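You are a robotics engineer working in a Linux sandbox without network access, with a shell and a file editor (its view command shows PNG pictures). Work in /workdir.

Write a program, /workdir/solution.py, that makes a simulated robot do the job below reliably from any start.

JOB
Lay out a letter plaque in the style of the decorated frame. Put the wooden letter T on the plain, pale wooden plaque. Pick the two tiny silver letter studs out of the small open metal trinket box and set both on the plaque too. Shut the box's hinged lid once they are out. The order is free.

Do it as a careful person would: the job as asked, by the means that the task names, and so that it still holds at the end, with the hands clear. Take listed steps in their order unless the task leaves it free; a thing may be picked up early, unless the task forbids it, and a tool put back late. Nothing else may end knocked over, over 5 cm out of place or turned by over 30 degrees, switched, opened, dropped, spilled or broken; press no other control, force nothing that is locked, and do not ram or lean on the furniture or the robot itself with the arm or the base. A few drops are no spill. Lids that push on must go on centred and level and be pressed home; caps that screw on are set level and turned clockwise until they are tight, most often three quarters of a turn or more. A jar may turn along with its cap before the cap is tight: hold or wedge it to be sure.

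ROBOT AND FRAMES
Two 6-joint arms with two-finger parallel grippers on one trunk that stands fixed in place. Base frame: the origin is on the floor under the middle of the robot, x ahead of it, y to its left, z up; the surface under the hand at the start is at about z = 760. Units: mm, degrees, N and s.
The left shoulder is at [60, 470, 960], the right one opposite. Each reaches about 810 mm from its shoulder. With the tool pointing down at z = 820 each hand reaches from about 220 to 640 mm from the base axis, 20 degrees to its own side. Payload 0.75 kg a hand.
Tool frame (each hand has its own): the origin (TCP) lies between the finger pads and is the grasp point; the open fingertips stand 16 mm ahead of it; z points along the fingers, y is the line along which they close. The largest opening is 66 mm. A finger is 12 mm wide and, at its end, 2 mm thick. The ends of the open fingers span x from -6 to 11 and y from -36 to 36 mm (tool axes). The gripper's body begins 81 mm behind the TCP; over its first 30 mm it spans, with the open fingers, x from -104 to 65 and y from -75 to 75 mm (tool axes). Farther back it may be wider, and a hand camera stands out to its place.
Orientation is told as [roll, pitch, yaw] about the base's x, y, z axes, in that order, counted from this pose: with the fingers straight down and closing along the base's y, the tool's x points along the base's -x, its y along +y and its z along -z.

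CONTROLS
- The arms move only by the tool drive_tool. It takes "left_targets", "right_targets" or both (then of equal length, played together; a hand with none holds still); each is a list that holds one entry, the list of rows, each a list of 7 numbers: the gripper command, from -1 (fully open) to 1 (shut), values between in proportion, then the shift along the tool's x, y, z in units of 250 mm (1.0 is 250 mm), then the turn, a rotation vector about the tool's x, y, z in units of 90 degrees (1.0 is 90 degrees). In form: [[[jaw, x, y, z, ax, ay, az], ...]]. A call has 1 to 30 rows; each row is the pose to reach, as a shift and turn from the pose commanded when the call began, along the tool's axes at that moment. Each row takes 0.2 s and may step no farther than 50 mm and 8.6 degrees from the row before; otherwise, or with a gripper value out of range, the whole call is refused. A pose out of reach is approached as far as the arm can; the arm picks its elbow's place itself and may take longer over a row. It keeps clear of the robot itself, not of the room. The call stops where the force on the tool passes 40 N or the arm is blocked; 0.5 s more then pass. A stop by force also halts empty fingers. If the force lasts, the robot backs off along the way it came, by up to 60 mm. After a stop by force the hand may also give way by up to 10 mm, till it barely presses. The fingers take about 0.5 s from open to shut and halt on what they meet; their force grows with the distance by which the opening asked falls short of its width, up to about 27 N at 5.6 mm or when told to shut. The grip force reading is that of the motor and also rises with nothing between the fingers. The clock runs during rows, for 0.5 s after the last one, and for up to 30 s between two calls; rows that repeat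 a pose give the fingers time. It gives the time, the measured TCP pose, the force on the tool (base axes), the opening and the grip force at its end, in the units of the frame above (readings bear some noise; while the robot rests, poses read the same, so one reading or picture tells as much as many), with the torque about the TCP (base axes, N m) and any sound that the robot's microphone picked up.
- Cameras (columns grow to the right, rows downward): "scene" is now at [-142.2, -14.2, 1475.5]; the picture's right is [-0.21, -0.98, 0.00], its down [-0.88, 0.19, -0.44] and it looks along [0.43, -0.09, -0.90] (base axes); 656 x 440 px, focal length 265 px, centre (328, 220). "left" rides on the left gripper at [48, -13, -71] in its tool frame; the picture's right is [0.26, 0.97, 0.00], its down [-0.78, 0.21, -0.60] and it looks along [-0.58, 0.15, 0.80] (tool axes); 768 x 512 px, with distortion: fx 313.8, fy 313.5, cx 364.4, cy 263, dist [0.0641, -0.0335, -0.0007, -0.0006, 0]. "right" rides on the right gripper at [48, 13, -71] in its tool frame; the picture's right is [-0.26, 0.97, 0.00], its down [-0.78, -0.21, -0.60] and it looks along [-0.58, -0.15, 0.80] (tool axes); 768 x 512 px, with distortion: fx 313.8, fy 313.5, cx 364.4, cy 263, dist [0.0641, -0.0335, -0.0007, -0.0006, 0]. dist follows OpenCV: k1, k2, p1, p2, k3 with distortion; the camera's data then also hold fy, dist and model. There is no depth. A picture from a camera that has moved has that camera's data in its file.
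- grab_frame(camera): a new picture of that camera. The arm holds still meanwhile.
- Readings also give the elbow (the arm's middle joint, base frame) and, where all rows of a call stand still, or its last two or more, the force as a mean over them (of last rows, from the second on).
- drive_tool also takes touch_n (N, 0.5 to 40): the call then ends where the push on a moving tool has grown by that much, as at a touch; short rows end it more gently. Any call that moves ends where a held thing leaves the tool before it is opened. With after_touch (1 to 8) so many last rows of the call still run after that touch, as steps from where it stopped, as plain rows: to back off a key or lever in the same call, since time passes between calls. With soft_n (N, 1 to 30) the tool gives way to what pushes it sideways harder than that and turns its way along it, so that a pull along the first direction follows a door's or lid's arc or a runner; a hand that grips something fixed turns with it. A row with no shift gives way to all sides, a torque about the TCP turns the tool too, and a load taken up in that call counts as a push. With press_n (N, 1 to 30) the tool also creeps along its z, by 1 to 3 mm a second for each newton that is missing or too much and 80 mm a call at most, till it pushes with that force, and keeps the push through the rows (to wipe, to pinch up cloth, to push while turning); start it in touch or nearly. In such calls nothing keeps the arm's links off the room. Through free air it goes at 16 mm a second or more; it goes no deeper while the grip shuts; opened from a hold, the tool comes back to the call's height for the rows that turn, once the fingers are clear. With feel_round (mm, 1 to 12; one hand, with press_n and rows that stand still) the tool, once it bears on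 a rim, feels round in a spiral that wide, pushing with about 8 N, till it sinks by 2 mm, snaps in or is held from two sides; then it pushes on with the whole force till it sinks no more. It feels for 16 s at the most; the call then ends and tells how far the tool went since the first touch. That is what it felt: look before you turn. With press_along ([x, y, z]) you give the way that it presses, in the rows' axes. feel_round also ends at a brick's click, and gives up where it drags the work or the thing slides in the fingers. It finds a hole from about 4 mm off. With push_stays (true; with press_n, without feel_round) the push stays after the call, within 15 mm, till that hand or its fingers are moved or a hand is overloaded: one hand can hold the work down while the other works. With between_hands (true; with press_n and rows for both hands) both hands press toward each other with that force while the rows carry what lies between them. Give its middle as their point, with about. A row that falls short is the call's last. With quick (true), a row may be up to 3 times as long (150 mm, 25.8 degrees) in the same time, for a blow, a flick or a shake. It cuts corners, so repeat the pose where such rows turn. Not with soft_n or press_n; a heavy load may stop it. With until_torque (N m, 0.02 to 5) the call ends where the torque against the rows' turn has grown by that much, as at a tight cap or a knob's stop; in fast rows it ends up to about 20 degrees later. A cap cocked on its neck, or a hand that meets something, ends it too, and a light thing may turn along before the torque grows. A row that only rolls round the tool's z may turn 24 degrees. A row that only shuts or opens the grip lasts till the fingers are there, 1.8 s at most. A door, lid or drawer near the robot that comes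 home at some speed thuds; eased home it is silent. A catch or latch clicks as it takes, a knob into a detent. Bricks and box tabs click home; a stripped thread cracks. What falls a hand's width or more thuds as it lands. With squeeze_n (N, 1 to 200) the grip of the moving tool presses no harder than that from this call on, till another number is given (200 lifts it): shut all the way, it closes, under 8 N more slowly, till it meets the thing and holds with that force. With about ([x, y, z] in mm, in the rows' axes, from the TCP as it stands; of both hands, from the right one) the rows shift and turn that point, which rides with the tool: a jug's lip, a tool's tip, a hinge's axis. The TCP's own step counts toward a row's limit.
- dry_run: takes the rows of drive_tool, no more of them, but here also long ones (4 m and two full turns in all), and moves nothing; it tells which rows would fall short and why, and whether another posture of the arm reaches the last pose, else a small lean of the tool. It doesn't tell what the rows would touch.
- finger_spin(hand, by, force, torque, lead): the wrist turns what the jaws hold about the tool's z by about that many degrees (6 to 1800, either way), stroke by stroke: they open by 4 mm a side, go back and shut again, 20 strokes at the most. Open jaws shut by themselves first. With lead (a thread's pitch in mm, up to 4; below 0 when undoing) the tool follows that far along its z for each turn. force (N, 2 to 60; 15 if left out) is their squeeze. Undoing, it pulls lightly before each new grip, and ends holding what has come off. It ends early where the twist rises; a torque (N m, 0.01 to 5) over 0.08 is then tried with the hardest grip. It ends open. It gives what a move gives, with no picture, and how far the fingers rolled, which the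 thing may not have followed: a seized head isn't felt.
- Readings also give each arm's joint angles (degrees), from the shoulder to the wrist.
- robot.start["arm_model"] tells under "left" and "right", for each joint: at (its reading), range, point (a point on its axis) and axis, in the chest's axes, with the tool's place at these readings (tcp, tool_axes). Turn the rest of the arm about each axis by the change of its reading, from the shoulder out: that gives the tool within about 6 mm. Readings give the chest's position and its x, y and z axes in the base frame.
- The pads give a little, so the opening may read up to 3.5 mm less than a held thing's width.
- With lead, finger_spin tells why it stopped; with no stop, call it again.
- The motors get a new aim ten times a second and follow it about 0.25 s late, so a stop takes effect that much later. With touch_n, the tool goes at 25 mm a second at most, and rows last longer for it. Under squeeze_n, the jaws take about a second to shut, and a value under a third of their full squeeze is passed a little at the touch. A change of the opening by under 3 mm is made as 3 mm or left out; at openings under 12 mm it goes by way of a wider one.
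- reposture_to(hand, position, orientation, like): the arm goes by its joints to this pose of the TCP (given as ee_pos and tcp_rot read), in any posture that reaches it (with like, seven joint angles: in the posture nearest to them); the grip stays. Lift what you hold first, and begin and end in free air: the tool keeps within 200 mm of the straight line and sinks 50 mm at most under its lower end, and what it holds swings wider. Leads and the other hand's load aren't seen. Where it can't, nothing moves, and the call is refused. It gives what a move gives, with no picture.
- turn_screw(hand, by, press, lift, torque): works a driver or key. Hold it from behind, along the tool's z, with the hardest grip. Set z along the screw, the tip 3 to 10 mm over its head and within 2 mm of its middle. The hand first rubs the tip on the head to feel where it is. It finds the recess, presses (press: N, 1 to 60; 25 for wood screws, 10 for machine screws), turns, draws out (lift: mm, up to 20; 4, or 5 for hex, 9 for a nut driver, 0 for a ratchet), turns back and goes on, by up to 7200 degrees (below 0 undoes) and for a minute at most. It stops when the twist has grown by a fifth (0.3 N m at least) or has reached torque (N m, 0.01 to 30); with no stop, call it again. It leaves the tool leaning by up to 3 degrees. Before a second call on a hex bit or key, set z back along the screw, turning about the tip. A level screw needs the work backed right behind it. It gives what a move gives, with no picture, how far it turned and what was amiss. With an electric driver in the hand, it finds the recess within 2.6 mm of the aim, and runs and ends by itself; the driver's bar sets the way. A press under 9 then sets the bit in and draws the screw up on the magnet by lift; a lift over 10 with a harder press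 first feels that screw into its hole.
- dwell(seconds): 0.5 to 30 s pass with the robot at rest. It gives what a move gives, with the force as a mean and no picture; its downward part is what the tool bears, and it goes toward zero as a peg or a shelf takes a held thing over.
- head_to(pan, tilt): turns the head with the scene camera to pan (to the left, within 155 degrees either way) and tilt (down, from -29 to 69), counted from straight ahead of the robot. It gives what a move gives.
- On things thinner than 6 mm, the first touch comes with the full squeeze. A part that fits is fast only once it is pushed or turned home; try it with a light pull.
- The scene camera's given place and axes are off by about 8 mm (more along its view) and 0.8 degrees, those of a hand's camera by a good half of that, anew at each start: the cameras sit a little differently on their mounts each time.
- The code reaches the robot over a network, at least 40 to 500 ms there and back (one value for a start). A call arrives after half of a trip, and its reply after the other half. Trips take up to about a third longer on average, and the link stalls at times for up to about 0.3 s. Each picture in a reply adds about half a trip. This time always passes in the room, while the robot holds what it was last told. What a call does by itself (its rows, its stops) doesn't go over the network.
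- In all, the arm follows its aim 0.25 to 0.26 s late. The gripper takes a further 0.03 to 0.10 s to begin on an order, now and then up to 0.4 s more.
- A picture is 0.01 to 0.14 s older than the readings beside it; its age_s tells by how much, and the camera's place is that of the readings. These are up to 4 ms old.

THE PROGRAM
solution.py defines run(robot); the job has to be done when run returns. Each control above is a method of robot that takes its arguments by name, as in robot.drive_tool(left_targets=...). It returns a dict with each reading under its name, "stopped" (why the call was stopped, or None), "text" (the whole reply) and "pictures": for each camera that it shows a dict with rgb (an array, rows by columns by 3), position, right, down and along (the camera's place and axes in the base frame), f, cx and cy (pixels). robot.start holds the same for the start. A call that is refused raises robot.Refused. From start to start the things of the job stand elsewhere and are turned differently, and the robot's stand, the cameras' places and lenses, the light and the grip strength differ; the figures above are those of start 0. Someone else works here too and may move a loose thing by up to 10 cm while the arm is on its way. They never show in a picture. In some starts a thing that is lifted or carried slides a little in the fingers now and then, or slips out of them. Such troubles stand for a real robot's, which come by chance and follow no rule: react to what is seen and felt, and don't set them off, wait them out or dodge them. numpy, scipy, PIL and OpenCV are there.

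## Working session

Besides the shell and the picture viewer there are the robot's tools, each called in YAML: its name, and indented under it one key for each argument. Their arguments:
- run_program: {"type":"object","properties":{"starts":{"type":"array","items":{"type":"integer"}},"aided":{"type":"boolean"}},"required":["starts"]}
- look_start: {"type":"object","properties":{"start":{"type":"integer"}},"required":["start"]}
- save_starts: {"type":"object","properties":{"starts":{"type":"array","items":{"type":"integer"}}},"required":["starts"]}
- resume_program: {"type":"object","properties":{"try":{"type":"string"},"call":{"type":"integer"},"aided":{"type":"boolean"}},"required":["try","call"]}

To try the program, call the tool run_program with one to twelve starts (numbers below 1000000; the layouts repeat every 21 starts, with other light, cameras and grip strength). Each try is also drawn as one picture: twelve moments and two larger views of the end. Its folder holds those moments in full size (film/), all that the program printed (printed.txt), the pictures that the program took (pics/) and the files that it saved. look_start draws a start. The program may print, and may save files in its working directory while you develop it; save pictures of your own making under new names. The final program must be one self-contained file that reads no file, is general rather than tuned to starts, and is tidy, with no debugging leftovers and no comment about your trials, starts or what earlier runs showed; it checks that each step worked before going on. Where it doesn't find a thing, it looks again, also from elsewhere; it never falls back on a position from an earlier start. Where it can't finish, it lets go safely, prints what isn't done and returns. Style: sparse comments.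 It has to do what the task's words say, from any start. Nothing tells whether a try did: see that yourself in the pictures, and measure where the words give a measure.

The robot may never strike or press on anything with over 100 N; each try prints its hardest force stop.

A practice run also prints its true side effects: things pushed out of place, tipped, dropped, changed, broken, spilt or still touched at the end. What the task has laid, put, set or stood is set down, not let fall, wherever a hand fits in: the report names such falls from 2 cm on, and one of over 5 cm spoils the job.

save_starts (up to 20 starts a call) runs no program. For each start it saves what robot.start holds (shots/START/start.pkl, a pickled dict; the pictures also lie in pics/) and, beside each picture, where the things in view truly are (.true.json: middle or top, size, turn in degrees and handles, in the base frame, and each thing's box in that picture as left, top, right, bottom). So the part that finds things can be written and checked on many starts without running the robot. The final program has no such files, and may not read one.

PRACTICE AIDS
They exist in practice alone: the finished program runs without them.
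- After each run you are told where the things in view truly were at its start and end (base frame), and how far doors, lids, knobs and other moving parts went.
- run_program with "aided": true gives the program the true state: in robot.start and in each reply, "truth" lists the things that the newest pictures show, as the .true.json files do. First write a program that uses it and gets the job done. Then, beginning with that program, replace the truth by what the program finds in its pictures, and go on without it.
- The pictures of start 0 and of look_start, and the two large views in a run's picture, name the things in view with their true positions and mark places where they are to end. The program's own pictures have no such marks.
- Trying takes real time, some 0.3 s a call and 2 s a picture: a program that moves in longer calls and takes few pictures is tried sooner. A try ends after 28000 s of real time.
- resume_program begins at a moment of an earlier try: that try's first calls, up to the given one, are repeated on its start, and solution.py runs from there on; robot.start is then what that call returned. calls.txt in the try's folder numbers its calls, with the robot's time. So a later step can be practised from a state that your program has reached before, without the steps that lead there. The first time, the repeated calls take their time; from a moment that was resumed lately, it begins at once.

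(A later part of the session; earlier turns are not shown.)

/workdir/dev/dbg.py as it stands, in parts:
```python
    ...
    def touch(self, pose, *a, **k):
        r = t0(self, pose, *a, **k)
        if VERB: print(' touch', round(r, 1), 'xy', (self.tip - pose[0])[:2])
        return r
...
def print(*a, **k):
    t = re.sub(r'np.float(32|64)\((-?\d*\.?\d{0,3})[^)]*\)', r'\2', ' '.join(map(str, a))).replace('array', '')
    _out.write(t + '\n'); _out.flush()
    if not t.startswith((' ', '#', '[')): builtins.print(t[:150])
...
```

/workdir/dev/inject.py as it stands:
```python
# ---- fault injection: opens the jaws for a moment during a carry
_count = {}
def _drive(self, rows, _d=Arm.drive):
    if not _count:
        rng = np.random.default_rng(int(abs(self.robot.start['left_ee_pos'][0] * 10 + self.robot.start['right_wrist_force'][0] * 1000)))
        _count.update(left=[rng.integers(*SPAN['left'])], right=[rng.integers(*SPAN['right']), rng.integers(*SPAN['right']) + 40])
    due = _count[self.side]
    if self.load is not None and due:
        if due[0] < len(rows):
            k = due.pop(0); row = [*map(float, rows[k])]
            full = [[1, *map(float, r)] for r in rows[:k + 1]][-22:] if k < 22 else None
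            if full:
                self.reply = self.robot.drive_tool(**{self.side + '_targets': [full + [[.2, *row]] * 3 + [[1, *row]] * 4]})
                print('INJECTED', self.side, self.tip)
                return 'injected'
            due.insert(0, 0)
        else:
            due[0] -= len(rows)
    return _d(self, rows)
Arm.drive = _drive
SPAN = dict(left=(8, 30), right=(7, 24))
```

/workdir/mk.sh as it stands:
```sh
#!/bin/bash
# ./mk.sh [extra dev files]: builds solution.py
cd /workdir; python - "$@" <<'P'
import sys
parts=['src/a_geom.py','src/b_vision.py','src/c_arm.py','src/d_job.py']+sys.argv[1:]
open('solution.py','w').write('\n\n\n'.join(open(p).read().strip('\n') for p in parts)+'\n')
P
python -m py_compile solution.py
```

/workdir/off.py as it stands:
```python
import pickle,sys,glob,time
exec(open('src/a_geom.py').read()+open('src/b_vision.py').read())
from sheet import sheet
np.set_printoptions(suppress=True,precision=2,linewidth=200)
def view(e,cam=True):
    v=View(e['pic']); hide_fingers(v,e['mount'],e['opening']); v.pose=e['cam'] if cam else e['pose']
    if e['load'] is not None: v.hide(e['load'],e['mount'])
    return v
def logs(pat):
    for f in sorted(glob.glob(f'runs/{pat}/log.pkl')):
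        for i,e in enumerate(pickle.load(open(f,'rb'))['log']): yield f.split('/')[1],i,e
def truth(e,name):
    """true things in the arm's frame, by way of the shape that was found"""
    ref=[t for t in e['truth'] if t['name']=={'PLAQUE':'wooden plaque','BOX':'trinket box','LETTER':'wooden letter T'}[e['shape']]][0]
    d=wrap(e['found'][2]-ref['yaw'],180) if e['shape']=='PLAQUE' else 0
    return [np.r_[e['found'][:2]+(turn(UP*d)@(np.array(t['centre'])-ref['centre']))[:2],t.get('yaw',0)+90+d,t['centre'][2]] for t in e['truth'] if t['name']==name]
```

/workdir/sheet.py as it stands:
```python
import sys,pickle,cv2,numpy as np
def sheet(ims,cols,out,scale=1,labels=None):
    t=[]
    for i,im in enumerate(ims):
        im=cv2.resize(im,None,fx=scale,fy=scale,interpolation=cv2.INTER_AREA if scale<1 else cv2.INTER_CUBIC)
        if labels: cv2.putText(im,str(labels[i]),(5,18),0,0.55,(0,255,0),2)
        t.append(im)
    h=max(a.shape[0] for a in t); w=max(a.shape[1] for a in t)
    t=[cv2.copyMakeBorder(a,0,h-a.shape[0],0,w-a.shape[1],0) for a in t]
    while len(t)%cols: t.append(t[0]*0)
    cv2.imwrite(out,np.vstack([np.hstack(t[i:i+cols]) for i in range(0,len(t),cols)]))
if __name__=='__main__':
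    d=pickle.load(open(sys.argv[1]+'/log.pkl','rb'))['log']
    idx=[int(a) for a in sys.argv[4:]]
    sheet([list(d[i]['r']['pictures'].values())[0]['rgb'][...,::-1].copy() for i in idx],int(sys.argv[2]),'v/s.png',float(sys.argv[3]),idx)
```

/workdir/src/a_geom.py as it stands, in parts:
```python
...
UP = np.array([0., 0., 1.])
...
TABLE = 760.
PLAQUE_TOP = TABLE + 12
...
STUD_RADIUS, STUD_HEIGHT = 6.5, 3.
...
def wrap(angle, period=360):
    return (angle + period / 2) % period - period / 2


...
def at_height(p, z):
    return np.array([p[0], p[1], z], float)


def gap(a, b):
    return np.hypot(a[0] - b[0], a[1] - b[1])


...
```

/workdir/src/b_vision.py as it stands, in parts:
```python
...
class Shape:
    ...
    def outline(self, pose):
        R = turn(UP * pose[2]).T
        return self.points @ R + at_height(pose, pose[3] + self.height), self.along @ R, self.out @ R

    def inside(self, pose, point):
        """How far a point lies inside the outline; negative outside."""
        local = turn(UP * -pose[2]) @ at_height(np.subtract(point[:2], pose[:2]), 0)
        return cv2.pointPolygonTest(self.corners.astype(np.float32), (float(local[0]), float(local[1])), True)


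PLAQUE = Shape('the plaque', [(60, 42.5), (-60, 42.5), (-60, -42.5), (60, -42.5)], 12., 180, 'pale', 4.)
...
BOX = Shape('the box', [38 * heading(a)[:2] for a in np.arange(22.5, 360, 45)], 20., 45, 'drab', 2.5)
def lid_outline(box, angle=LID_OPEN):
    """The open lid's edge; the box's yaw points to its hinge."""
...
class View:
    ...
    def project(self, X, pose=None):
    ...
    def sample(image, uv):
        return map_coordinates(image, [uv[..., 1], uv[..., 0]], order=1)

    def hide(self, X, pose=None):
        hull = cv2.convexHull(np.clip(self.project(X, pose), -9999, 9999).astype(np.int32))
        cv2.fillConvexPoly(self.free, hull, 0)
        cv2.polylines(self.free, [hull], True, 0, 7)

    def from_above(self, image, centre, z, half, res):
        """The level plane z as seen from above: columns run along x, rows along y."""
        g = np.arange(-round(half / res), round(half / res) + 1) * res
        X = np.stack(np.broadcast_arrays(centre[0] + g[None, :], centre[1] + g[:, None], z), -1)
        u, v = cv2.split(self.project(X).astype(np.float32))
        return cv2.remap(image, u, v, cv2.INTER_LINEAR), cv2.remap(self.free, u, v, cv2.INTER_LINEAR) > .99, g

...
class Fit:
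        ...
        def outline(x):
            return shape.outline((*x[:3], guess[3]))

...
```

run_program:
  starts: [12,1,7,9]
  aided: true

```text
start 12: the program ran to its end; ended at 1251 s after 617 calls; force stops 0; side effects: none; picture: runs/012_start12/film.png
truly, at the start (base frame, mm): wooden letter T middle [491.0, 198.0, 764.0], turned 162.0 degrees; wooden plaque middle [349.0, 147.0, 766.0], turned 99.0 degrees; letter stud middle [436.0, -86.0, 771.0], turned -90.0 degrees; letter stud middle [428.0, -111.0, 771.0], turned -90.0 degrees; trinket box lid middle [459.0, -55.0, 816.0], turned to 105.0 degrees (shut 0.0, open 105.0); chipboard scrap middle [601.0, 289.0, 761.0], turned -105.0 degrees; middle desk drawer middle [431.0, 50.0, 653.0], slid to 0.0 (shut 0.0, open 320.0); trinket box middle [440.0, -100.0, 770.0], turned -90.0 degrees; ink pad middle [590.0, 380.0, 768.0], turned -90.0 degrees; pink craft mat middle [658.0, 50.0, 761.0], turned -103.0 degrees; hole press lever middle [566.0, -360.0, 895.0], turned to -0.0 degrees (shut 0.0, open 30.0); chipboard scrap middle [666.0, 303.0, 761.0], turned -40.0 degrees; chipboard scrap middle [540.0, -151.0, 761.0], turned -65.0 degrees; chipboard scrap middle [532.0, -280.0, 761.0], turned -20.0 degrees; sequin pot lid middle [693.0, 2.0, 778.0], turned -90.0 degrees; rubber stamp middle [550.0, 490.0, 774.0], turned -90.0 degrees
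truly, at the end (base frame, mm): wooden letter T middle [350.0, 146.0, 776.0], turned 99.0 degrees; wooden plaque middle [349.0, 147.0, 766.0], turned 99.0 degrees; letter stud middle [367.0, -58.0, 762.0], turned -107.0 degrees; letter stud middle [366.0, 115.0, 774.0], turned -74.0 degrees; trinket box lid middle [446.0, -101.0, 783.0], turned to -0.0 degrees (shut 0.0, open 105.0); hole press lever middle [566.0, -360.0, 895.0], turned to -0.0 degrees (shut 0.0, open 30.0); embosser crank middle [543.0, -640.0, 872.0], turned to 0.0 degrees (shut 0.0, open 720.0); rubber stamp middle [550.0, 490.0, 774.0], turned -90.0 degrees; hole press pin middle [615.0, -360.0, 830.0], slid to -0.0 (shut 0.0, open 22.0); chipboard scrap middle [532.0, -280.0, 761.0], turned -20.0 degrees; ink pad middle [590.0, 380.0, 768.0], turned -90.0 degrees; right desk drawer middle [431.0, -500.0, 653.0], slid to 0.0 (shut 0.0, open 320.0); hole press middle [602.0, -360.0, 810.0], turned -90.0 degrees; rubber stamp middle [605.0, 490.0, 774.0], turned -85.0 degrees; embosser bed middle [625.0, -578.0, 798.0], slid to 0.0 (shut 0.0, open 120.0); chipboard scrap middle [601.0, 289.0, 761.0], turned -105.0 degrees
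truly, parts that move: trinket box lid turns from 0 (shut) to 105 (open) degrees: 105 at the start, -0 to 105 on the way, -0 at the end; middle desk drawer slides from 0 (shut) to 320 (open) mm: 0 at the start, 0 to 0 on the way, 0 at the end; hole press lever turns from 0 (shut) to 30 (open) degrees: -0 at the start, -0 to -0 on the way, -0 at the end; hole press pin slides from 0 (shut) to 22 (open) mm: -0 at the start, -0 to -0 on the way, -0 at the end; left desk drawer slides from 0 (shut) to 320 (open) mm: 0 at the start, 0 to 0 on the way, 0 at the end; right desk drawer slides from 0 (shut) to 320 (open) mm: 0 at the start, 0 to 0 on the way, 0 at the end; embosser bed slides from 0 (shut) to 120 (open) mm: 0 at the start, 0 to 0 on the way, 0 at the end; roller yoke slides from 0 (shut) to 3 (open) mm: -0 at the start, -0 to -0 on the way, -0 at the end
INJECTED left [482.1 187.6 794.4]
Setback: it slipped out of the fingers
INJECTED right [373.8 -57.1 798.4]
Setback: it slipped out of the fingers
Setback: it slipped out of the fingers
INJECTED right [375.  116.2 797.5]
Setback: it slipped out of the fingers
Setback: the grasp missed
Setback: a finger landed beside the stud
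Setback: a finger landed beside the stud
Setback: the grasp missed
Setback: a finger landed beside the stud
Setback: a finger landed beside the stud
Setback: the grasp missed
Setback: the stud is not where it was
Setback: a finger landed beside the stud
Setback: the grasp missed
Setback: a finger landed beside the stud
Setback: a finger landed beside the stud
Setback: the grasp missed
Not done: the studs are not both on the plaque

start 1: the program ran to its end; ended at 460 s after 238 calls; force stops 0; side effects: none; picture: runs/012_start1/film.png
truly, at the start (base frame, mm): wooden letter T middle [451.0, 223.0, 764.0], turned 140.0 degrees; wooden plaque middle [440.0, -68.0, 766.0], turned -131.0 degrees; letter stud middle [486.0, -186.0, 771.0], turned -90.0 degrees; letter stud middle [478.0, -211.0, 771.0], turned -90.0 degrees; trinket box lid middle [509.0, -155.0, 816.0], turned to 105.0 degrees (shut 0.0, open 105.0); trinket box middle [490.0, -200.0, 770.0], turned -90.0 degrees; hole press lever middle [616.0, -460.0, 895.0], turned to -0.0 degrees (shut 0.0, open 30.0); chipboard scrap middle [590.0, -251.0, 761.0], turned -65.0 degrees; chipboard scrap middle [582.0, -380.0, 761.0], turned -20.0 degrees; hole press pin middle [665.0, -460.0, 830.0], slid to -0.0 (shut 0.0, open 22.0); self-adhesive rose middle [670.0, -330.0, 766.0], turned -16.0 degrees; middle desk drawer middle [481.0, -50.0, 653.0], slid to 0.0 (shut 0.0, open 320.0); waxed backing card middle [680.0, -308.0, 760.0], turned -98.0 degrees; self-adhesive rose middle [690.0, -285.0, 766.0], turned -53.0 degrees; hole press middle [652.0, -460.0, 810.0], turned -90.0 degrees; chipboard scrap middle [651.0, 189.0, 761.0], turned -105.0 degrees
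truly, at the end (base frame, mm): wooden letter T middle [439.0, -71.0, 776.0], turned 49.0 degrees; wooden plaque middle [439.0, -66.0, 766.0], turned -131.0 degrees; letter stud middle [467.0, -53.0, 774.0], turned -130.0 degrees; letter stud middle [423.0, -95.0, 774.0], turned -64.0 degrees; trinket box lid middle [498.0, -200.0, 783.0], turned to -0.0 degrees (shut 0.0, open 105.0); hole press lever middle [616.0, -460.0, 895.0], turned to -0.0 degrees (shut 0.0, open 30.0); trinket box middle [498.0, -200.0, 770.0], turned -91.0 degrees; chipboard scrap middle [582.0, -380.0, 761.0], turned -20.0 degrees; rubber stamp middle [600.0, 390.0, 774.0], turned -90.0 degrees; hole press pin middle [665.0, -460.0, 830.0], slid to -0.0 (shut 0.0, open 22.0); left desk drawer middle [482.0, 500.0, 653.0], slid to 0.0 (shut 0.0, open 320.0); chipboard scrap middle [590.0, -251.0, 761.0], turned -65.0 degrees; rubber stamp middle [655.0, 390.0, 774.0], turned -85.0 degrees; ink pad middle [640.0, 280.0, 768.0], turned -90.0 degrees; hole press middle [652.0, -460.0, 810.0], turned -90.0 degrees
truly, parts that move: trinket box lid turns from 0 (shut) to 105 (open) degrees: 105 at the start, -0 to 105 on the way, -0 at the end; hole press lever turns from 0 (shut) to 30 (open) degrees: -0 at the start, -0 to -0 on the way, -0 at the end; hole press pin slides from 0 (shut) to 22 (open) mm: -0 at the start, -0 to -0 on the way, -0 at the end; middle desk drawer slides from 0 (shut) to 320 (open) mm: 0 at the start, 0 to 0 on the way, 0 at the end; left desk drawer slides from 0 (shut) to 320 (open) mm: 0 at the start, 0 to 0 on the way, 0 at the end; right desk drawer slides from 0 (shut) to 320 (open) mm: 0 at the start, 0 to 0 on the way, 0 at the end
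INJECTED left [451.2 153.8 792.4]
Setback: it slipped out of the fingers
INJECTED right [ 487.7 -188.4  797.4]
Setback: it slipped out of the fingers
INJECTED right [ 487.7 -214.7  793.1]
Setback: it slipped out of the fingers
Done.

start 7: the program ran to its end; ended at 875 s after 422 calls; force stops 1, the hardest at 52 N; side effects: none; picture: runs/012_start7/film.png
truly, at the start (base frame, mm): wooden letter T middle [307.0, 165.0, 764.0], turned 141.0 degrees; wooden plaque middle [384.0, 27.0, 766.0], turned 109.0 degrees; letter stud middle [386.0, -86.0, 771.0], turned -90.0 degrees; letter stud middle [378.0, -111.0, 771.0], turned -90.0 degrees; trinket box lid middle [409.0, -55.0, 816.0], turned to 105.0 degrees (shut 0.0, open 105.0); trinket box middle [390.0, -100.0, 770.0], turned -90.0 degrees; hole press lever middle [516.0, -360.0, 895.0], turned to -0.0 degrees (shut 0.0, open 30.0); chipboard scrap middle [482.0, -280.0, 761.0], turned -20.0 degrees; chipboard scrap middle [490.0, -151.0, 761.0], turned -65.0 degrees; hole press pin middle [565.0, -360.0, 830.0], slid to -0.0 (shut 0.0, open 22.0); self-adhesive rose middle [570.0, -230.0, 766.0], turned -16.0 degrees; waxed backing card middle [580.0, -208.0, 760.0], turned -98.0 degrees; self-adhesive rose middle [590.0, -185.0, 766.0], turned -53.0 degrees; hole press middle [552.0, -360.0, 810.0], turned -90.0 degrees; chipboard scrap middle [551.0, 289.0, 761.0], turned -105.0 degrees; chipboard scrap middle [681.0, -264.0, 761.0], turned -130.0 degrees
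truly, at the end (base frame, mm): wooden letter T middle [388.0, 38.0, 776.0], turned 109.0 degrees; wooden plaque middle [390.0, 37.0, 766.0], turned 108.0 degrees; letter stud middle [338.0, -66.0, 762.0], turned -122.0 degrees; letter stud middle [380.0, 79.0, 774.0], turned -101.0 degrees; trinket box lid middle [398.0, -101.0, 783.0], turned to -0.0 degrees (shut 0.0, open 105.0); hole press lever middle [516.0, -360.0, 895.0], turned to -0.0 degrees (shut 0.0, open 30.0); hole press pin middle [565.0, -360.0, 830.0], slid to -0.0 (shut 0.0, open 22.0); rubber stamp middle [500.0, 490.0, 774.0], turned -90.0 degrees; embosser crank middle [493.0, -640.0, 872.0], turned to 0.0 degrees (shut 0.0, open 720.0); ink pad middle [540.0, 380.0, 768.0], turned -90.0 degrees; chipboard scrap middle [482.0, -280.0, 761.0], turned -20.0 degrees; hole press middle [552.0, -360.0, 810.0], turned -90.0 degrees; rubber stamp middle [555.0, 490.0, 774.0], turned -85.0 degrees; embosser bed middle [575.0, -578.0, 798.0], slid to 0.0 (shut 0.0, open 120.0); chipboard scrap middle [551.0, 289.0, 761.0], turned -105.0 degrees; roller yoke middle [575.0, -640.0, 842.0], slid to -0.0 (shut 0.0, open 3.0)
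truly, parts that move: trinket box lid turns from 0 (shut) to 105 (open) degrees: 105 at the start, -0 to 105 on the way, -0 at the end; hole press lever turns from 0 (shut) to 30 (open) degrees: -0 at the start, -0 to -0 on the way, -0 at the end; hole press pin slides from 0 (shut) to 22 (open) mm: -0 at the start, -0 to -0 on the way, -0 at the end; embosser bed slides from 0 (shut) to 120 (open) mm: 0 at the start, 0 to 0 on the way, 0 at the end; roller yoke slides from 0 (shut) to 3 (open) mm: -0 at the start, -0 to -0 on the way, -0 at the end; embosser roller turns from 0 (shut) to 360 (open) degrees: -0 at the start, -0 to -0 on the way, -0 at the end; embosser crank turns from 0 (shut) to 720 (open) degrees: 0 at the start, 0 to 0 on the way, 0 at the end; middle desk drawer slides from 0 (shut) to 320 (open) mm: 0 at the start, 0 to 0 on the way, 0 at the end
Setback: the grasp missed
INJECTED left [367.5  12.3 792. ]
Setback: it slipped out of the fingers
INJECTED right [318.6 -77.6 796.6]
Setback: it slipped out of the fingers
Setback: a finger landed beside the stud
Setback: a pose is out of reach
Setback: a finger landed beside the stud
Setback: a pose is out of reach
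Setback: a pose is out of reach
Setback: a finger landed beside the stud
Setback: a finger landed beside the stud
Setback: a pose is out of reach
Setback: a finger landed beside the stud
Setback: a pose is out of reach
Setback: a pose is out of reach
Setback: a finger landed beside the stud
Setback: a pose is out of reach
Setback: a pose is out of reach
Not done: the studs are not both on the plaque

start 9: the program ran to its end; ended at 380 s after 210 calls; force stops 0; side effects: none; picture: runs/012_start9/film.png
truly, at the start (base frame, mm): wooden letter T middle [325.0, 200.0, 764.0], turned 140.0 degrees; wooden plaque middle [435.0, 57.0, 766.0], turned 1.0 degrees; letter stud middle [436.0, -136.0, 771.0], turned -90.0 degrees; letter stud middle [428.0, -161.0, 771.0], turned -90.0 degrees; trinket box lid middle [459.0, -105.0, 816.0], turned to 105.0 degrees (shut 0.0, open 105.0); trinket box middle [440.0, -150.0, 770.0], turned -90.0 degrees; hole press lever middle [566.0, -410.0, 895.0], turned to -0.0 degrees (shut 0.0, open 30.0); chipboard scrap middle [540.0, -201.0, 761.0], turned -65.0 degrees; chipboard scrap middle [532.0, -330.0, 761.0], turned -20.0 degrees; self-adhesive rose middle [620.0, -280.0, 766.0], turned -16.0 degrees; hole press pin middle [615.0, -410.0, 830.0], slid to -0.0 (shut 0.0, open 22.0); waxed backing card middle [630.0, -258.0, 760.0], turned -98.0 degrees; self-adhesive rose middle [640.0, -235.0, 766.0], turned -53.0 degrees; hole press middle [602.0, -410.0, 810.0], turned -90.0 degrees; middle desk drawer middle [431.0, 0.0, 653.0], slid to 0.0 (shut 0.0, open 320.0); chipboard scrap middle [601.0, 239.0, 761.0], turned -105.0 degrees
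truly, at the end (base frame, mm): wooden letter T middle [437.0, 56.0, 776.0], turned -178.0 degrees; wooden plaque middle [436.0, 58.0, 766.0], turned 1.0 degrees; letter stud middle [395.0, 44.0, 774.0], turned -127.0 degrees; trinket box lid middle [452.0, -152.0, 783.0], turned to -0.0 degrees (shut 0.0, open 105.0); hole press lever middle [566.0, -410.0, 895.0], turned to -0.0 degrees (shut 0.0, open 30.0); rubber stamp middle [550.0, 440.0, 774.0], turned -90.0 degrees; chipboard scrap middle [532.0, -330.0, 761.0], turned -20.0 degrees; hole press pin middle [615.0, -410.0, 830.0], slid to -0.0 (shut 0.0, open 22.0); ink pad middle [590.0, 330.0, 768.0], turned -90.0 degrees; trinket box middle [452.0, -152.0, 770.0], turned -90.0 degrees; rubber stamp middle [605.0, 440.0, 774.0], turned -85.0 degrees; hole press middle [602.0, -410.0, 810.0], turned -90.0 degrees; right desk drawer middle [431.0, -550.0, 653.0], slid to 0.0 (shut 0.0, open 320.0); left desk drawer middle [432.0, 550.0, 653.0], slid to 0.0 (shut 0.0, open 320.0); chipboard scrap middle [540.0, -201.0, 761.0], turned -65.0 degrees; self-adhesive rose middle [620.0, -280.0, 766.0], turned -16.0 degrees
truly, parts that move: trinket box lid turns from 0 (shut) to 105 (open) degrees: 105 at the start, -0 to 105 on the way, -0 at the end; hole press lever turns from 0 (shut) to 30 (open) degrees: -0 at the start, -0 to -0 on the way, -0 at the end; hole press pin slides from 0 (shut) to 22 (open) mm: -0 at the start, -0 to -0 on the way, -0 at the end; middle desk drawer slides from 0 (shut) to 320 (open) mm: 0 at the start, 0 to 0 on the way, 0 at the end; embosser crank turns from 0 (shut) to 720 (open) degrees: 0 at the start, 0 to 0 on the way, 0 at the end; left desk drawer slides from 0 (shut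) to 320 (open) mm: 0 at the start, 0 to 0 on the way, 0 at the end; right desk drawer slides from 0 (shut) to 320 (open) mm: 0 at the start, 0 to 0 on the way, 0 at the end
INJECTED left [352.1 183.9 791.8]
Setback: it slipped out of the fingers
INJECTED right [ 436.6 -131.4  794.6]
Setback: it slipped out of the fingers
INJECTED right [424.1  62.9 774.5]
Done.
```

```bash
cd /workdir && grep -n -A75 'INJECTED right' runs/012_start12/dbg.txt | grep -v "^.* mv .* 885" | sed -n '1,150p' | cut -c1-170 | grep -v ' mv ' ; echo; grep -n -A40 'INJECTED right' runs/012_start7/dbg.txt | cut -c1-170| grep -v ' mv '; grep -n "stopped" runs/012_*/dbg.txt | cut -c1-260; tail -40 runs/012_start9/dbg.txt | grep -v ' mv ' | cut -c1-160
```

```text
123:INJECTED right [373.8 -57.1 798.4]
124-Setback: it slipped out of the fingers
125- grip 66.0 -> 66.0 0.1 [ 298.6  418.9 1006.3]
126- grip 9.0 -> 10.0 0.0 [374.1 -57.2 799.4]
129- grip 66.0 -> 65.5 0.1 [374.  -56.8 884.6]
131-#19 see PLAQUE [358.6 145.1  98.8 760. ] corr [-1.7 -1.1] 1.3 now [-1.1 -0.3  2.4] 1.0 sd [0.6 0.5 1.5]
132- studs 780.0 []
133- studs 772.0 [([302.6, 183.6])]
135-#20 see BOX [ 451.8 -103.5   65.8  760. ] corr [0.6 1.1] 1.3 now [-0.4  0.8  2.4] 2.4 sd [0.8 0.8 1.2]
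136- lid [ 451.8 -103.5   65.8  760. ]
137- studs 769.0 [([ 438.8, -114. ])]
138- grip 21 -> 21.0 0.1 [ 417.2 -105.3  885.6]
141-#21 see BOX [ 451.8 -102.7   65.8  760. ] corr [ 0.3 -0.3] -1.8 now [-0.1  0.5  2.4] 0.5 sd [0.8 0.8 0.7]
142- studs 769.0 [([ 439.3, -113. ])]
144-#22 see BOX [ 452.  -102.8   65.7  760. ] corr [ 0.2 -0.1] -0.6 now [0.1 0.5 2.4] -0.1 sd [0.6 0.7 0.5]
145- studs 769.0 [([ 439.3, -113.5])]
154- touch -0.3 xy [1.2 1.7]
155- grip 0 -> 11.8 20.2 [ 440.4 -110.3  768.8]
159-Setback: it slipped out of the fingers
160- grip 66.0 -> 66.0 0.1 [ 298.6  418.9 1006.3]
161- grip 9.0 -> 10.0 0.0 [376.1  82.2 796.3]
163- grip 66.0 -> 65.5 0.0 [375.   82.9 889.5]
165-#23 see PLAQUE [359.  144.6  98.9 760. ] corr [-1.4 -1.2] 0.5 now [-1.4 -0.7  2.4] 0.4 sd [0.5 0.6 1.7]
166- studs 780.0 []
167- studs 772.0 [([305. , 171.6])]
169-#24 see BOX [ 455.6 -103.8   66.9  760. ] corr [1.1 1.2] 1.1 now [-0.2  0.5  2.4] 1.5 sd [0.9 0.9 1.2]
170- lid [ 455.6 -103.8   66.9  760. ]
171- studs 769.0 []
173- studs 760.0 []
175- studs 760.0 [([374.9,  57.9])]
176- grip 21 -> 21.1 0.0 [375.4  30.9 883.9]
179- studs 760.0 [([374.9,  56.4])]
181- studs 760.0 [([379.4,  56.4])]
188- touch 3.0 xy [0.7 0.7]
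189- grip 0 -> 11.8 20.1 [379.6  58.1 763.9]
192:INJECTED right [375.  116.2 797.5]
193-Setback: it slipped out of the fingers
194- grip 66.0 -> 66.0 0.1 [ 298.6  418.9 1006.3]
195- grip 9.0 -> 10.0 0.1 [376.6 118.4 798.6]
197- grip 66.0 -> 65.5 0.1 [374.7 117.  878.5]
200-#29 see PLAQUE [358.9 144.   99.  760. ] corr [-1.4 -1.3] -0.2 now [-1.6 -0.8  2.4] 1.3 sd [0.5 0.6 1.6]
201- studs 780.0 [([372. , 107.4])]
202- studs 772.0 [([374.9, 112. ]), ([303.4, 178.5])]
204-#30 see BOX [ 456.5 -103.8   67.   760. ] corr [1.2 0.5] -0.4 now [-0.4 -0.3  2.4] 0.9 sd [0.9 0.9 1.2]
205- lid [ 456.5 -103.8   67.   760. ]
206- studs 769.0 []
208- studs 760.0 []
210- studs 760.0 []
212- studs 760.0 []
214- studs 760.0 []
216- studs 760.0 []
218- studs 760.0 []
220- studs 760.0 [([244.1,  42.5]), ([243.6,  59. ]), ([244.6,  70. ])]
221- grip 21 -> 21.3 0.0 [267.  71. 888.]
224- studs 760.0 [([239.1,  38. ]), ([239.6,  49. ])]
226- studs 760.0 [([237.1,  37. ])]
234- touch 0.6 xy [ 0.5 -1.2]
235- grip 0 -> 0.0 13.7 [240.1  35.8 755.9]
236-Setback: the grasp missed
237- grip 66.0 -> 66.0 0.1 [ 298.6  418.9 1006.3]
238- grip 9.0 -> 10.0 0.1 [238.6  35.4 754.2]
240- grip 66.0 -> 65.5 0.0 [238.5  35.9 887.1]
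242-#40 see PLAQUE [359.2 143.7  99.1 760. ] corr [-1.2 -0.2] 1.1 now [-1.6 -0.5  2.4] 2.0 sd [0.7 0.5 1.7]
243- studs 780.0 [([370.7, 108.7])]
244- studs 772.0 [([376.2, 111.2]), ([302.7, 182.2])]
246-#41 see BOX [ 455.8 -105.2   66.7  760. ] corr [0.9 0.8] -0.1 now [-0.7  0.3  2.4] 1.9 sd [0.9 0.8 1.1]
247- lid [ 455.8 -105.2   66.7  760. ]
248- studs 769.0 []
250- studs 760.0 []
252- studs 760.0 []
254- studs 760.0 []
256- studs 760.0 []
258- studs 760.0 []
260- studs 760.0 []
262- studs 760.0 [([211.6,  68.5]), ([228.6,  78.5])]
263- grip 21 -> 21.3 0.0 [240.8  77.7 885.6]
266- studs 760.0 [([210.6,  61.5]), ([210.6,  72.5])]

113:INJECTED right [318.6 -77.6 796.6]
114-Setback: it slipped out of the fingers
115- grip 66.0 -> 65.7 0.0 [ 302.   419.9 1004.4]
116- grip 9.0 -> 10.1 0.1 [318.9 -77.6 796.3]
119- grip 66.0 -> 65.9 0.0 [320.1 -77.3 885. ]
121-#18 see PLAQUE [369.4  14.7 109.5 760. ] corr [-0.9 -1.3] 1.4 now [-0.3 -1.9  2. ] 1.1 sd [0.7 0.6 1.2]
122- studs 780.0 []
123- studs 772.0 [([307.9,  43.7]), ([341.4, -51.3]), ([337.9, -40.8]), ([311.4,  33.2]), ([334.4, -30.3])]
125-#19 see BOX [ 377.9 -111.9   66.7  760. ] corr [0.5 0.9] -0.1 now [ 0.3 -1.   1.9] 1.0 sd [0.8 0.8 1.2]
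126- lid [ 377.9 -111.9   66.7  760. ]
127- studs 769.0 [([ 364.9, -121.9])]
128- grip 21 -> 20.5 0.1 [ 350.2 -135.8  885.4]
131-#20 see BOX [ 377.6 -112.9   66.3  760. ] corr [0.2 0.1] -0.5 now [ 0.5 -0.8  1.9] 0.5 sd [0.8 0.8 0.7]
132- studs 769.0 [([ 364.4, -123.4])]
134-#21 see BOX [ 377.8 -113.    66.1  760. ] corr [0.1 0. ] -0.5 now [ 0.6 -0.9  1.9] -0.0 sd [0.7 0.7 0.6]
135- studs 769.0 [([ 364.4, -123.4])]
143- touch -0.1 xy [1.3 2.5]
144- grip 0 -> 11.7 25.9 [ 365.9 -120.4  769. ]
148-#22 see PLAQUE [368.9  13.  109.3 760. ] corr [-0.8 -0.7] 1.6 now [-0.3 -1.5  2. ] 1.6 sd [0.7 0.5 1. ]
 grip 21 -> 21.6 0.0 [412.8  44.  774.2]
 grip 66.0 -> 66.0 0.1 [411.3  43.3 881. ]
#29 see PLAQUE [452.4  57.9   1.1 760. ] corr [0.1 0.2] 1.1 now [ 0.3  0.5 -0.6] 0.5 sd [0.6 0.4 1.2]
 studs 780.0 [([420.2,  60.3]), ([439.7,  41.3]), ([439.2,  78.3])]
 studs 772.0 [([423.4,  62.9]), ([386.4,  85.4]), ([410.9,  43.4]), ([386.9,  23.9]), ([386.4,  41.9]), ([385.9,  74.4]), ([386.4,  58.4]), ([444.4,  43.4]), ([
#30 see BOX [ 466.7 -154.3   67.5  760. ] corr [0.1 0.5] 1.8 now [ 0.3  1.  -0.6] 2.4 sd [0.8 0.8 1.1]
 lid [ 466.7 -154.3   67.5  760. ]
 studs 769.0 []
#31 see BOX [ 466.2 -154.5   67.6  760. ] corr [0.  0.2] 0.1 now [ 0.4  1.2 -0.6] 2.5 sd [0.7 0.7 0.9]
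 lid [ 466.2 -154.5   67.6  760. ]
 studs 769.0 []
 grip 0 -> 0.0 18.6 [ 440.  -157.5  884.2]
 touch 1.1 xy [2.8 0.7]
 grip 66.0 -> 65.6 0.0 [ 460.4 -174.   881.2]
 lid None
#33 see PLAQUE [451.8  57.5   1.1 760. ] corr [-0.3 -0.5] -0.9 now [ 0.1  0.7 -0.6] 1.6 sd [0.7 0.5 1.4]
 studs 780.0 [([419.8,  59.9])]
 studs 772.0 [([422.8,  62.5]), ([385.3,  86. ]), ([386.3,  23.5]), ([409.8,  43. ]), ([385.8,  34.5]), ([385.3,  74.5]), ([385.3,  56.5]), ([385.8,  45.5]), ([
 grip 66.0 -> 66.0 0.0 [ 299.4  419.1 1007.4]
 grip 66.0 -> 65.6 0.1 [406.8  22.1 880.6]
Done.
```

```bash
cd /workdir && sed -n 155,160p runs/012_start12/dbg.txt | cut -c1-250; grep -n -B12 -A3 "out of reach" runs/012_start7/dbg.txt | sed -n '1,60p' | cut -c1-200; grep -n -B14 "grasp missed" runs/012_start7/dbg.txt | head -30 | cut -c1-200; grep -i -n "force\|stop" runs/012_start7/calls.txt | head
```

```text
 grip 0 -> 11.8 20.2 [ 440.4 -110.3  768.8]
 mv r [ 440.4 -110.3  797. ] 43 ln 0 err [-3.5 -2.4 -9.2] rot 1.1 F 9 w 11.8  t 265
 mv r [ 440.4 -110.3  797. ] 43 ln 0 err [-0.1 -0.6  0.5] rot 0.1 F 8 w 11.8  t 267
 mv r [376.1 -57.3 797. ] 62 ln 0 err [ 3.4 -1.3  1.5] rot 0.3 F 22 w 11.8  t 269
Setback: it slipped out of the fingers
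 grip 66.0 -> 66.0 0.1 [ 298.6  418.9 1006.3]
190- lid [ 380.5 -112.8   67.6  760. ]
191- studs 769.0 []
192- mv r [340.8   4.6 885. ] 85 ln 10 err [ 1.1  0.7 -2.1] rot 0.5 F 26 w 66.1  t 280
193- studs 760.0 []
194- mv r [368.9   7.7 885. ] 145 ln 14 err [-1.6 -1.  -2.2] rot 0.5 F 13 w 66.1  t 286
195- studs 760.0 []
196- mv r [316.9  28.2 885. ] 25 ln 10 err [1.2 2.  2.5] rot 0.6 F 9 w 66.1  t 295
197- studs 760.0 []
198- mv r [421.6 -10.4 885. ] 78 ln 18 err [-1.4 -0.6 -4. ] rot 0.5 F 9 w 66.1  t 302
199- studs 760.0 [([511.9,  97.8]), ([514.9, 112.8]), ([504.4,  65.8]), ([507.4,  80.3]), ([499.9,  50.3]), ([496.9,  33.8]), ([489.4,   1.8]), ([485.4, -14.2]), ([492.4,  17.8]), ([503.4,  90.8]), ([
200- grip 21 -> 21.2 0.2 [420.  -11.6 880.4]
201- mv r [511.9  97.8 885. ] 91 ln 60 err [0.5 0.7 2. ] rot 0.2 F 24 w 21.2  t 308
202:Setback: a pose is out of reach
203- grip 66.0 -> 65.7 0.0 [ 302.   419.9 1004.4]
204- grip 66.0 -> 66.1 0.0 [512.3  99.2 888.1]
205- mv r [332.9  -5.2 885. ] 33 ln 4 err [1.7 0.4 1.6] rot 0.5 F 7 w 66.1  t 319
--
236- lid [ 381.7 -114.1   67.5  760. ]
237- studs 769.0 []
238- mv r [330.2  15.2 885. ] 60 ln 8 err [-1.1 -2.4 -0.9] rot 0.6 F 28 w 66.1  t 355
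239- studs 760.0 []
240- mv r [361.    6.8 885. ] 120 ln 10 err [ 1.2  1.8 -1. ] rot 0.2 F 17 w 66.1  t 361
241- studs 760.0 []
242- mv r [314.3  39.1 885. ] 0 ln 12 err [ 0.2 -2.6 -3.4] rot 0.3 F 30 w 66.1  t 370
243- studs 760.0 []
244- mv r [408.   -1.3 885. ] 53 ln 18 err [-1.2  0.9  1.8] rot 0.5 F 8 w 66.1  t 376
245- studs 760.0 [([513.4,  96.3]), ([516.4, 110.8]), ([508.9,  79.8]), ([487.4, -15.7]), ([505.4,  64.3]), ([491.4,   0.8]), ([498.9,  32.8]), ([501.4,  48.8]), ([494.9,  15.8]), ([511.4, 120.8])]
246- grip 21 -> 21.2 0.2 [407.9   0.3 886.7]
247- mv r [513.4  96.3 886.7] 71 ln 58 err [-0.7 -1.7 -1.6] rot 0.7 F 26 w 21.2  t 383
248:Setback: a pose is out of reach
249- grip 66.0 -> 65.7 0.0 [ 302.   419.9 1004.4]
250- grip 66.0 -> 65.9 0.1 [513.3  95.7 886.5]
251- mv r [359.6 -18.9 885. ] 82 ln 4 err [ 1.   1.4 -0.4] rot 0.5 F 3 w 65.9  t 390
--
257- lid [ 381.7 -113.9   67.7  760. ]
258- studs 769.0 []
259- mv r [343.1   8.9 885. ] 85 ln 8 err [ 2.3 -1.6 -2.9] rot 0.6 F 27 w 65.9  t 396
260- studs 760.0 []
261- mv r [368.9   7.7 885. ] 145 ln 14 err [-0.7 -0.2 -1.6] rot 0.2 F 21 w 65.9  t 402
262- studs 760.0 []
263- mv r [316.9  28.2 885. ] 25 ln 10 err [1.8 1.2 2.3] rot 0.7 F 3 w 65.9  t 412
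264- studs 760.0 []
265- mv r [421.6 -10.4 885. ] 78 ln 18 err [-2.9 -1.2 -1.6] rot 0.9 F 14 w 65.9  t 418
266- studs 760.0 [([513.4,  96.3]), ([516.4, 112.3]), ([505.9,  64.3]), ([508.9,  79.8]), ([491.9,   1.3]), ([498.9,  32.8]), ([501.4,  50.3]), ([487.4, -14.7]), ([494.9,  15.8]), ([528.4,  87.8])]
267- grip 21 -> 20.9 0.0 [418.7 -12.  881.9]
268- mv r [513.4  96.3 885. ] 91 ln 58 err [-0.2 -0.2  1.4] rot 0.6 F 21 w 20.9  t 424
269:Setback: a pose is out of reach
270- grip 66.0 -> 65.7 0.0 [ 302.   419.9 1004.4]
271- grip 66.0 -> 66.1 0.0 [514.3  97.  887.9]
272- mv r [336.   -4.8 885. ] 32 ln 6 err [-0.2  0.2  1.2] rot 0.3 F 22 w 66.1  t 435
--
358- studs 780.0 [([360. ,  59.8])]
359- studs 772.0 [([361. ,  65.2]), ([338. , -28.8]), ([332.5, -13.8])]
360- mv r [343.1   8.9 885. ] 85 ln 8 err [-0.1  0.7  2.3] rot 0.4 F 26 w 66.1  t 572
361- studs 760.0 []
362- mv r [370.7  11.8 885. ] 145 ln 12 err [ 0.3 -1.3 -4.5] rot 0.6 F 19 w 66.1  t 577
363- studs 760.0 []
364- mv r [316.9  28.2 885. ] 25 ln 10 err [ 0.1 -0.9  0.7] rot 0.6 F 29 w 66.1  t 587
365- studs 760.0 []
366- mv r [421.6 -10.4 885. ] 78 ln 18 err [-1.   1.   1.1] rot 0.8 F 18 w 66.1  t 593
32- mv l [292.5 151.7 815. ] 50 ln 0 err [ 2.  -0.2  1.3] rot 0.3 F 8 w 36.0  t 64
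33-#7 see LETTER [292.2 151.7 229.6 760. ] corr [ 0.2 -0.6] -1.2 now [-0.7  3.4  0.9] -0.7 sd [1.  1.  0.6]
34- mv l [292.2 151.7 788. ] 50 ln 0 err [-1.6  0.3  1.3] rot 0.3 F 8 w 36.0  t 66
35-#8 see LETTER [291.9 151.2 229.5 760. ] corr [ 0.1 -0. ] 0.4 now [-0.6  3.3  0.9] -0.3 sd [0.8 0.8 0.4]
36- mv l [291.9 151.2 778. ] 50 ln 0 err [ 1.   0.4 -1.4] rot 0.3 F 9 w 36.0  t 67
37- mv l [291.9 151.2 770. ] 50 ln 0 err [-0.2 -0.9 -1.1] rot 0.2 F 7 w 36.0  t 68
38- mv l [291.9 151.2 765.3] 50 ln 0 err [-0.8  0.3  0.7] rot 0.3 F 7 w 36.0  t 69
39- mv l [291.9 151.2 763.5] 50 ln 0 err [-0.1 -0.4 -0.1] rot 0.3 F 7 w 36.0  t 70
40- mv l [291.9 151.2 760.9] 50 ln 0 err [ 0.6  1.1 -0.4] rot 0.3 F 5 w 36.0  t 72
41- mv l [292.5 152.3 758. ] 50 ln 0 err [-0.7 -0.4  1.1] rot 0.2 F 10 w 36.2  t 73
42- mv l [291.8 151.8 756.6] 50 ln 0 err [ 0.2 -0.1  2.5] rot 0.1 F 15 w 36.5  t 74
43- mv l [292.  151.8 756.6] 50 ln 0 err [ 0.7 -0.5  2.5] rot 0.3 F 24 w 37.6  t 75
44- touch -0.9 xy [0.8 0.2]
45- grip 0 -> 24.1 0.0 [289.6 154.3 759.1]
46:Setback: the grasp missed
```

```bash
cd /workdir && cat show.py; RAW=1 python show.py runs/012_start12 3 0.7 25 26 27 28 31 37
```

```text
import sys,pickle,os
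exec(open('src/a_geom.py').read()+open('src/b_vision.py').read())
from sheet import sheet
def draw(e,crop=None):
    v=View(e['pic']); im=np.ascontiguousarray(e['pic']['rgb'][...,::-1])
    if e.get('found') is not None and not os.environ.get('RAW'):
        for u in v.project(globals()[e['shape']].outline(e['found'])[0],e['cam']): cv2.circle(im,tuple(int(round(a*16)) for a in u),12,(0,255,0),-1,shift=4)
    return im
if __name__=='__main__':
    L=pickle.load(open(sys.argv[1]+'/log.pkl','rb'))['log']; idx=[int(a) for a in sys.argv[4:]] or range(len(L))
    c=os.environ.get('CROP'); c=[int(a) for a in c.split(',')] if c else [0,768,0,512]
    sheet([draw(L[i])[c[2]:c[3],c[0]:c[1]].copy() for i in idx],int(sys.argv[2]),'v/s.png',float(sys.argv[3]),list(idx))
```

View /workdir/v/s.png

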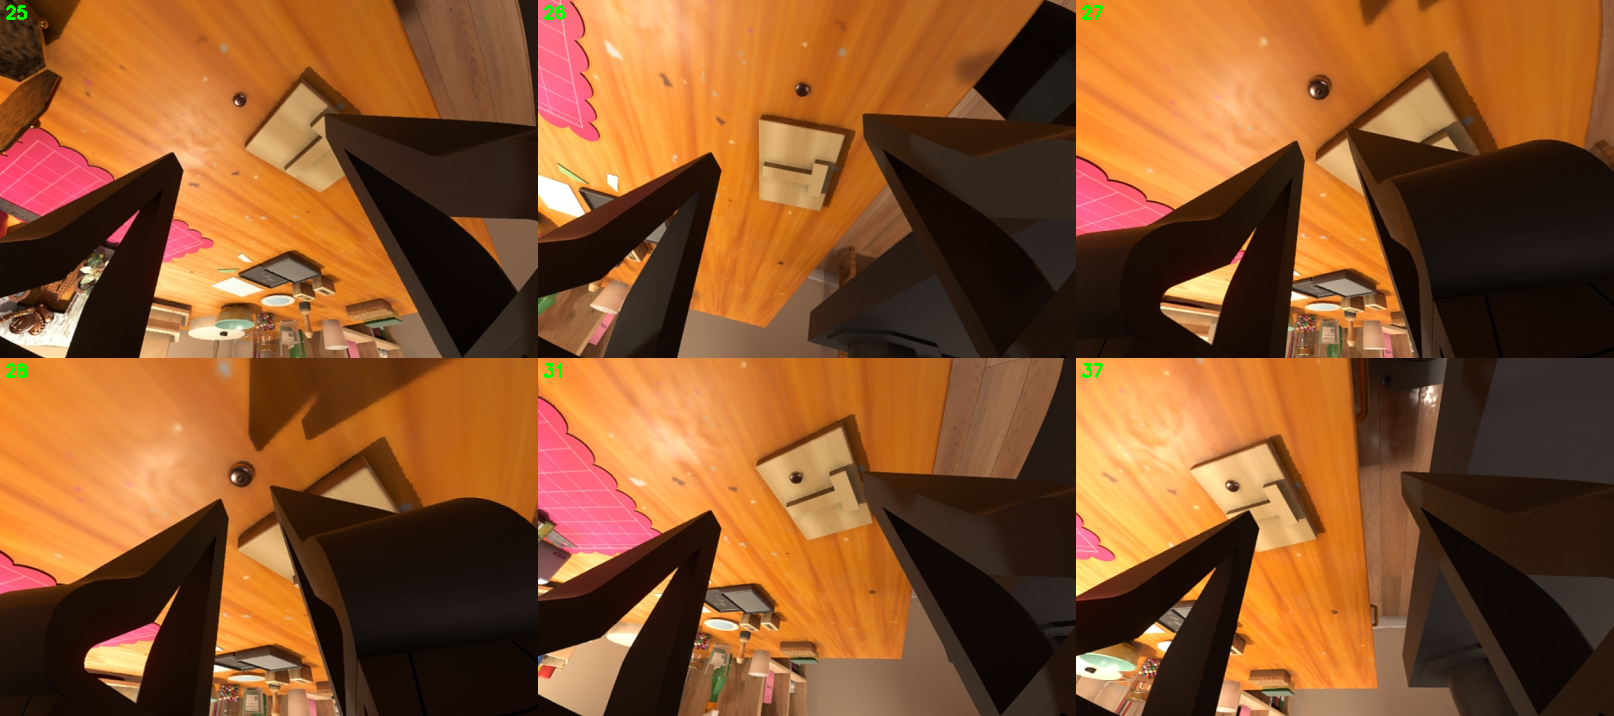

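```bash
cd /workdir
cat > a20d.py <<'E'
from off import *
D=[]
for f in sorted(glob.glob('runs/0*/log.pkl')):
    if f<'runs/008': continue
    L=pickle.load(open(f,'rb'))['log']; ref={}; where={}
    for i,e in enumerate(L):
        if e.get('found') is not None:
            ref[e['side']]=e; where[e['shape']]=e['found']
        if e['side']!='right' or 'right' not in ref or e['load'] is not None or 'BOX' not in where: continue
        r=dict(ref['right']); names={t['name'] for t in e['truth']}
        nm={'PLAQUE':'wooden plaque','BOX':'trinket box'}[r['shape']]
        rt=[t for t in r['truth'] if t['name']==nm]
        if not rt: continue
        r['truth']=rt+[t for t in e['truth'] if t['name']=='letter stud']
        st=truth(r,'letter stud')
        if e.get('shape')=='PLAQUE' and e['found'] is not None and i>5: D.append(('plaque',f[5:-8],i,e,e['found'],75,PLAQUE_TOP,st,dict(where)))
        for c,h,b,_ in e.get('studs',[]):
            if b==TABLE: D.append(('table',f[5:-8],i,e,c,max(h,20),b,st,dict(where)))
pickle.dump(D,open('studs.pkl','wb')); print(len(D))
E
python a20d.py
cat > a20.py <<'E'
from off import *
D=pickle.load(open('studs.pkl','rb'))
def maps(view,centre,half,base,res=.5,ri=(3,6.2),ro=(7.3,10.5),n=6,wid=45):
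    rgb, free, g = view.from_above(view.rgb, centre, base + STUD_HEIGHT - .5, half + 12, res)
    free = free.astype(np.float32)
    k = np.arange(-round(12 / res), round(12 / res) + 1) * res
    radius, angle = np.hypot(k[:, None], k[None, :]), np.degrees(np.arctan2(k[:, None], k[None, :]))
    logs=np.log(rgb+6)*free[...,None]
    def mean(region):
        kernel = (region / region.sum()).astype(np.float32)
        share = cv2.filter2D(free, -1, kernel)
        return cv2.filter2D(logs, -1, kernel) / (share[..., None] + 1e-3), share
    steps=[];oks=[]
    for a in np.arange(0,360,360/n):
        sector = abs(wrap(angle - a)) <= wid
        i,o=mean(sector&(radius>ri[0])&(radius<ri[1])),mean(sector&(radius>ro[0])&(radius<ro[1]))
        steps.append(i[0]-o[0]); oks.append((i[1]>.3)&(o[1]>.3))
    return np.array(steps),np.array(oks),g
def peaks(score,g,centre,half):
    score=cv2.GaussianBlur(score.astype(np.float32)*(np.hypot(g[:, None], g[None, :]) < half),(0,0),1); out=[]
    while score.max()>.02 and len(out)<8:
        i, j = np.unravel_index(score.argmax(), score.shape)
        out.append((np.array([centre[0] + g[j], centre[1] + g[i]]),score[i,j]))
        score[np.hypot(g[:, None] - g[i], g[None, :] - g[j]) < 11] = 0
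    return out
W={'dark':[-1/3,-1/3,-1/3],'green':[0,-1,0],'pink':[.5,-1,.5],'g+p':[.5,-2,.5],'d+2p':[.67,-2.33,.67],'rg':[1,-1.5,0]}
res={}
for kind,r,i,e,c,half,base,st,where in D:
    v=view(e)
    if kind=='table':
        v.hide(lid_outline(where['BOX']*[1,1,0,1]+[0,0,67,0])[0])
        for sh,nm in ((BOX,'BOX'),(PLAQUE,'PLAQUE')):
            top=sh.outline(where[nm])[0]; v.hide(np.vstack([top,top-UP*sh.height]))
    steps,oks,g=maps(v,c,half,base,n=8,wid=30)
    st=[s for s in st if gap(s,c)<half-5 and abs(s[3]-base-2)<4 and v.sample(v.free,v.project(at_height(s,base+2))[None])[0]>.99]
    for name,w in W.items():
        S=steps@np.array(w,np.float32); S=np.sort(np.where(oks,S,9),0); ok=oks.sum(0)>=6
        for rank in (0,1):
            P=peaks(np.where(ok,S[rank],0),g,c,half)
            R=res.setdefault((kind,name,rank),([],[]))
            for s in st: R[0].append((max([q for p,q in P if gap(p,s)<8],default=0),r,i))
            R[1].append((max([q for p,q in P if all(gap(p,s)>8 for s in st) and (kind=='table' or PLAQUE.inside(c,p)>0)],default=0),r,i))
for k,(t,f) in res.items():
    t.sort(); f.sort(reverse=True)
    print(k,len(t),'T',np.array([a[0] for a in t[:4]]),'med %.2f'%t[len(t)//2][0],'F',np.array([a[0] for a in f[:4]]),t[0][1:],f[0][1:])
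E
time python a20.py
```

```text
235
('plaque', 'dark', 0) 54 T [0.19 0.19 0.2  0.21] med 0.37 F [0.51 0.51 0.5  0.39] ('012_start1', 33) ('010_start15', 11)
('plaque', 'dark', 1) 54 T [0.38 0.4  0.4  0.4 ] med 0.57 F [0.56 0.55 0.55 0.54] ('012_start1', 24) ('012_start9', 33)
('plaque', 'green', 0) 54 T [0.22 0.22 0.23 0.24] med 0.43 F [0.52 0.52 0.51 0.4 ] ('012_start1', 33) ('010_start15', 11)
('plaque', 'green', 1) 54 T [0.43 0.44 0.44 0.44] med 0.62 F [0.57 0.57 0.56 0.55] ('012_start1', 24) ('012_start9', 33)
('plaque', 'pink', 0) 54 T [0.   0.   0.02 0.02] med 0.04 F [0.02 0.02 0.02 0.  ] ('012_start7', 39) ('012_start9', 19)
('plaque', 'pink', 1) 54 T [0.03 0.04 0.04 0.04] med 0.05 F [0.03 0.03 0.02 0.02] ('012_start7', 39) ('012_start9', 19)
('plaque', 'g+p', 0) 54 T [0.27 0.27 0.28 0.29] med 0.49 F [0.54 0.53 0.53 0.43] ('012_start1', 33) ('010_start15', 23)
('plaque', 'g+p', 1) 54 T [0.48 0.5  0.5  0.51] med 0.68 F [0.58 0.58 0.58 0.58] ('012_start1', 24) ('012_start9', 19)
('plaque', 'd+2p', 0) 54 T [0.28 0.28 0.3  0.31] med 0.50 F [0.54 0.53 0.53 0.43] ('012_start1', 33) ('010_start15', 23)
('plaque', 'd+2p', 1) 54 T [0.49 0.52 0.52 0.53] med 0.70 F [0.59 0.58 0.58 0.58] ('012_start1', 24) ('012_start9', 19)
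('plaque', 'rg', 0) 54 T [0.12 0.14 0.14 0.15] med 0.29 F [0.32 0.3  0.3  0.3 ] ('012_start1', 33) ('012_start9', 19)
('plaque', 'rg', 1) 54 T [0.3  0.3  0.32 0.32] med 0.44 F [0.39 0.37 0.37 0.36] ('012_start1', 24) ('012_start9', 19)
('table', 'dark', 0) 4 T [0.16 0.23 0.26 0.28] med 0.26 F [0.17 0.14 0.14 0.12] ('012_start12', 25) ('012_start12', 76)
('table', 'dark', 1) 4 T [0.31 0.33 0.4  0.46] med 0.40 F [0.45 0.42 0.39 0.36] ('012_start12', 25) ('012_start12', 75)
('table', 'green', 0) 4 T [0.19 0.26 0.29 0.37] med 0.29 F [0.17 0.16 0.14 0.14] ('012_start12', 25) ('012_start12', 76)
('table', 'green', 1) 4 T [0.35 0.43 0.45 0.51] med 0.45 F [0.43 0.4  0.37 0.37] ('012_start12', 25) ('012_start12', 75)
('table', 'pink', 0) 4 T [0.05 0.07 0.09 0.18] med 0.09 F [0.11 0.11 0.1  0.1 ] ('012_start12', 25) ('012_start12', 35)
('table', 'pink', 1) 4 T [0.06 0.1  0.1  0.21] med 0.10 F [0.12 0.12 0.12 0.11] ('012_start12', 25) ('012_start12', 35)
('table', 'g+p', 0) 4 T [0.23 0.3  0.33 0.56] med 0.33 F [0.24 0.19 0.18 0.18] ('012_start12', 25) ('012_start12', 111)
('table', 'g+p', 1) 4 T [0.43 0.5  0.58 0.65] med 0.58 F [0.39 0.37 0.35 0.34] ('012_start12', 25) ('012_start12', 75)
('table', 'd+2p', 0) 4 T [0.24 0.31 0.34 0.65] med 0.34 F [0.27 0.22 0.2  0.18] ('012_start12', 25) ('012_start12', 111)
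('table', 'd+2p', 1) 4 T [0.46 0.5  0.59 0.74] med 0.59 F [0.37 0.35 0.35 0.35] ('012_start12', 25) ('012_start12', 75)
('table', 'rg', 0) 4 T [0.08 0.11 0.13 0.17] med 0.13 F [0.14 0.14 0.11 0.11] ('012_start12', 25) ('012_start12', 111)
('table', 'rg', 1) 4 T [0.16 0.19 0.2  0.22] med 0.20 F [0.28 0.26 0.25 0.25] ('012_start12', 25) ('012_start12', 75)
real	2m0.716s
user	1m59.929s
sys	0m0.582s
```

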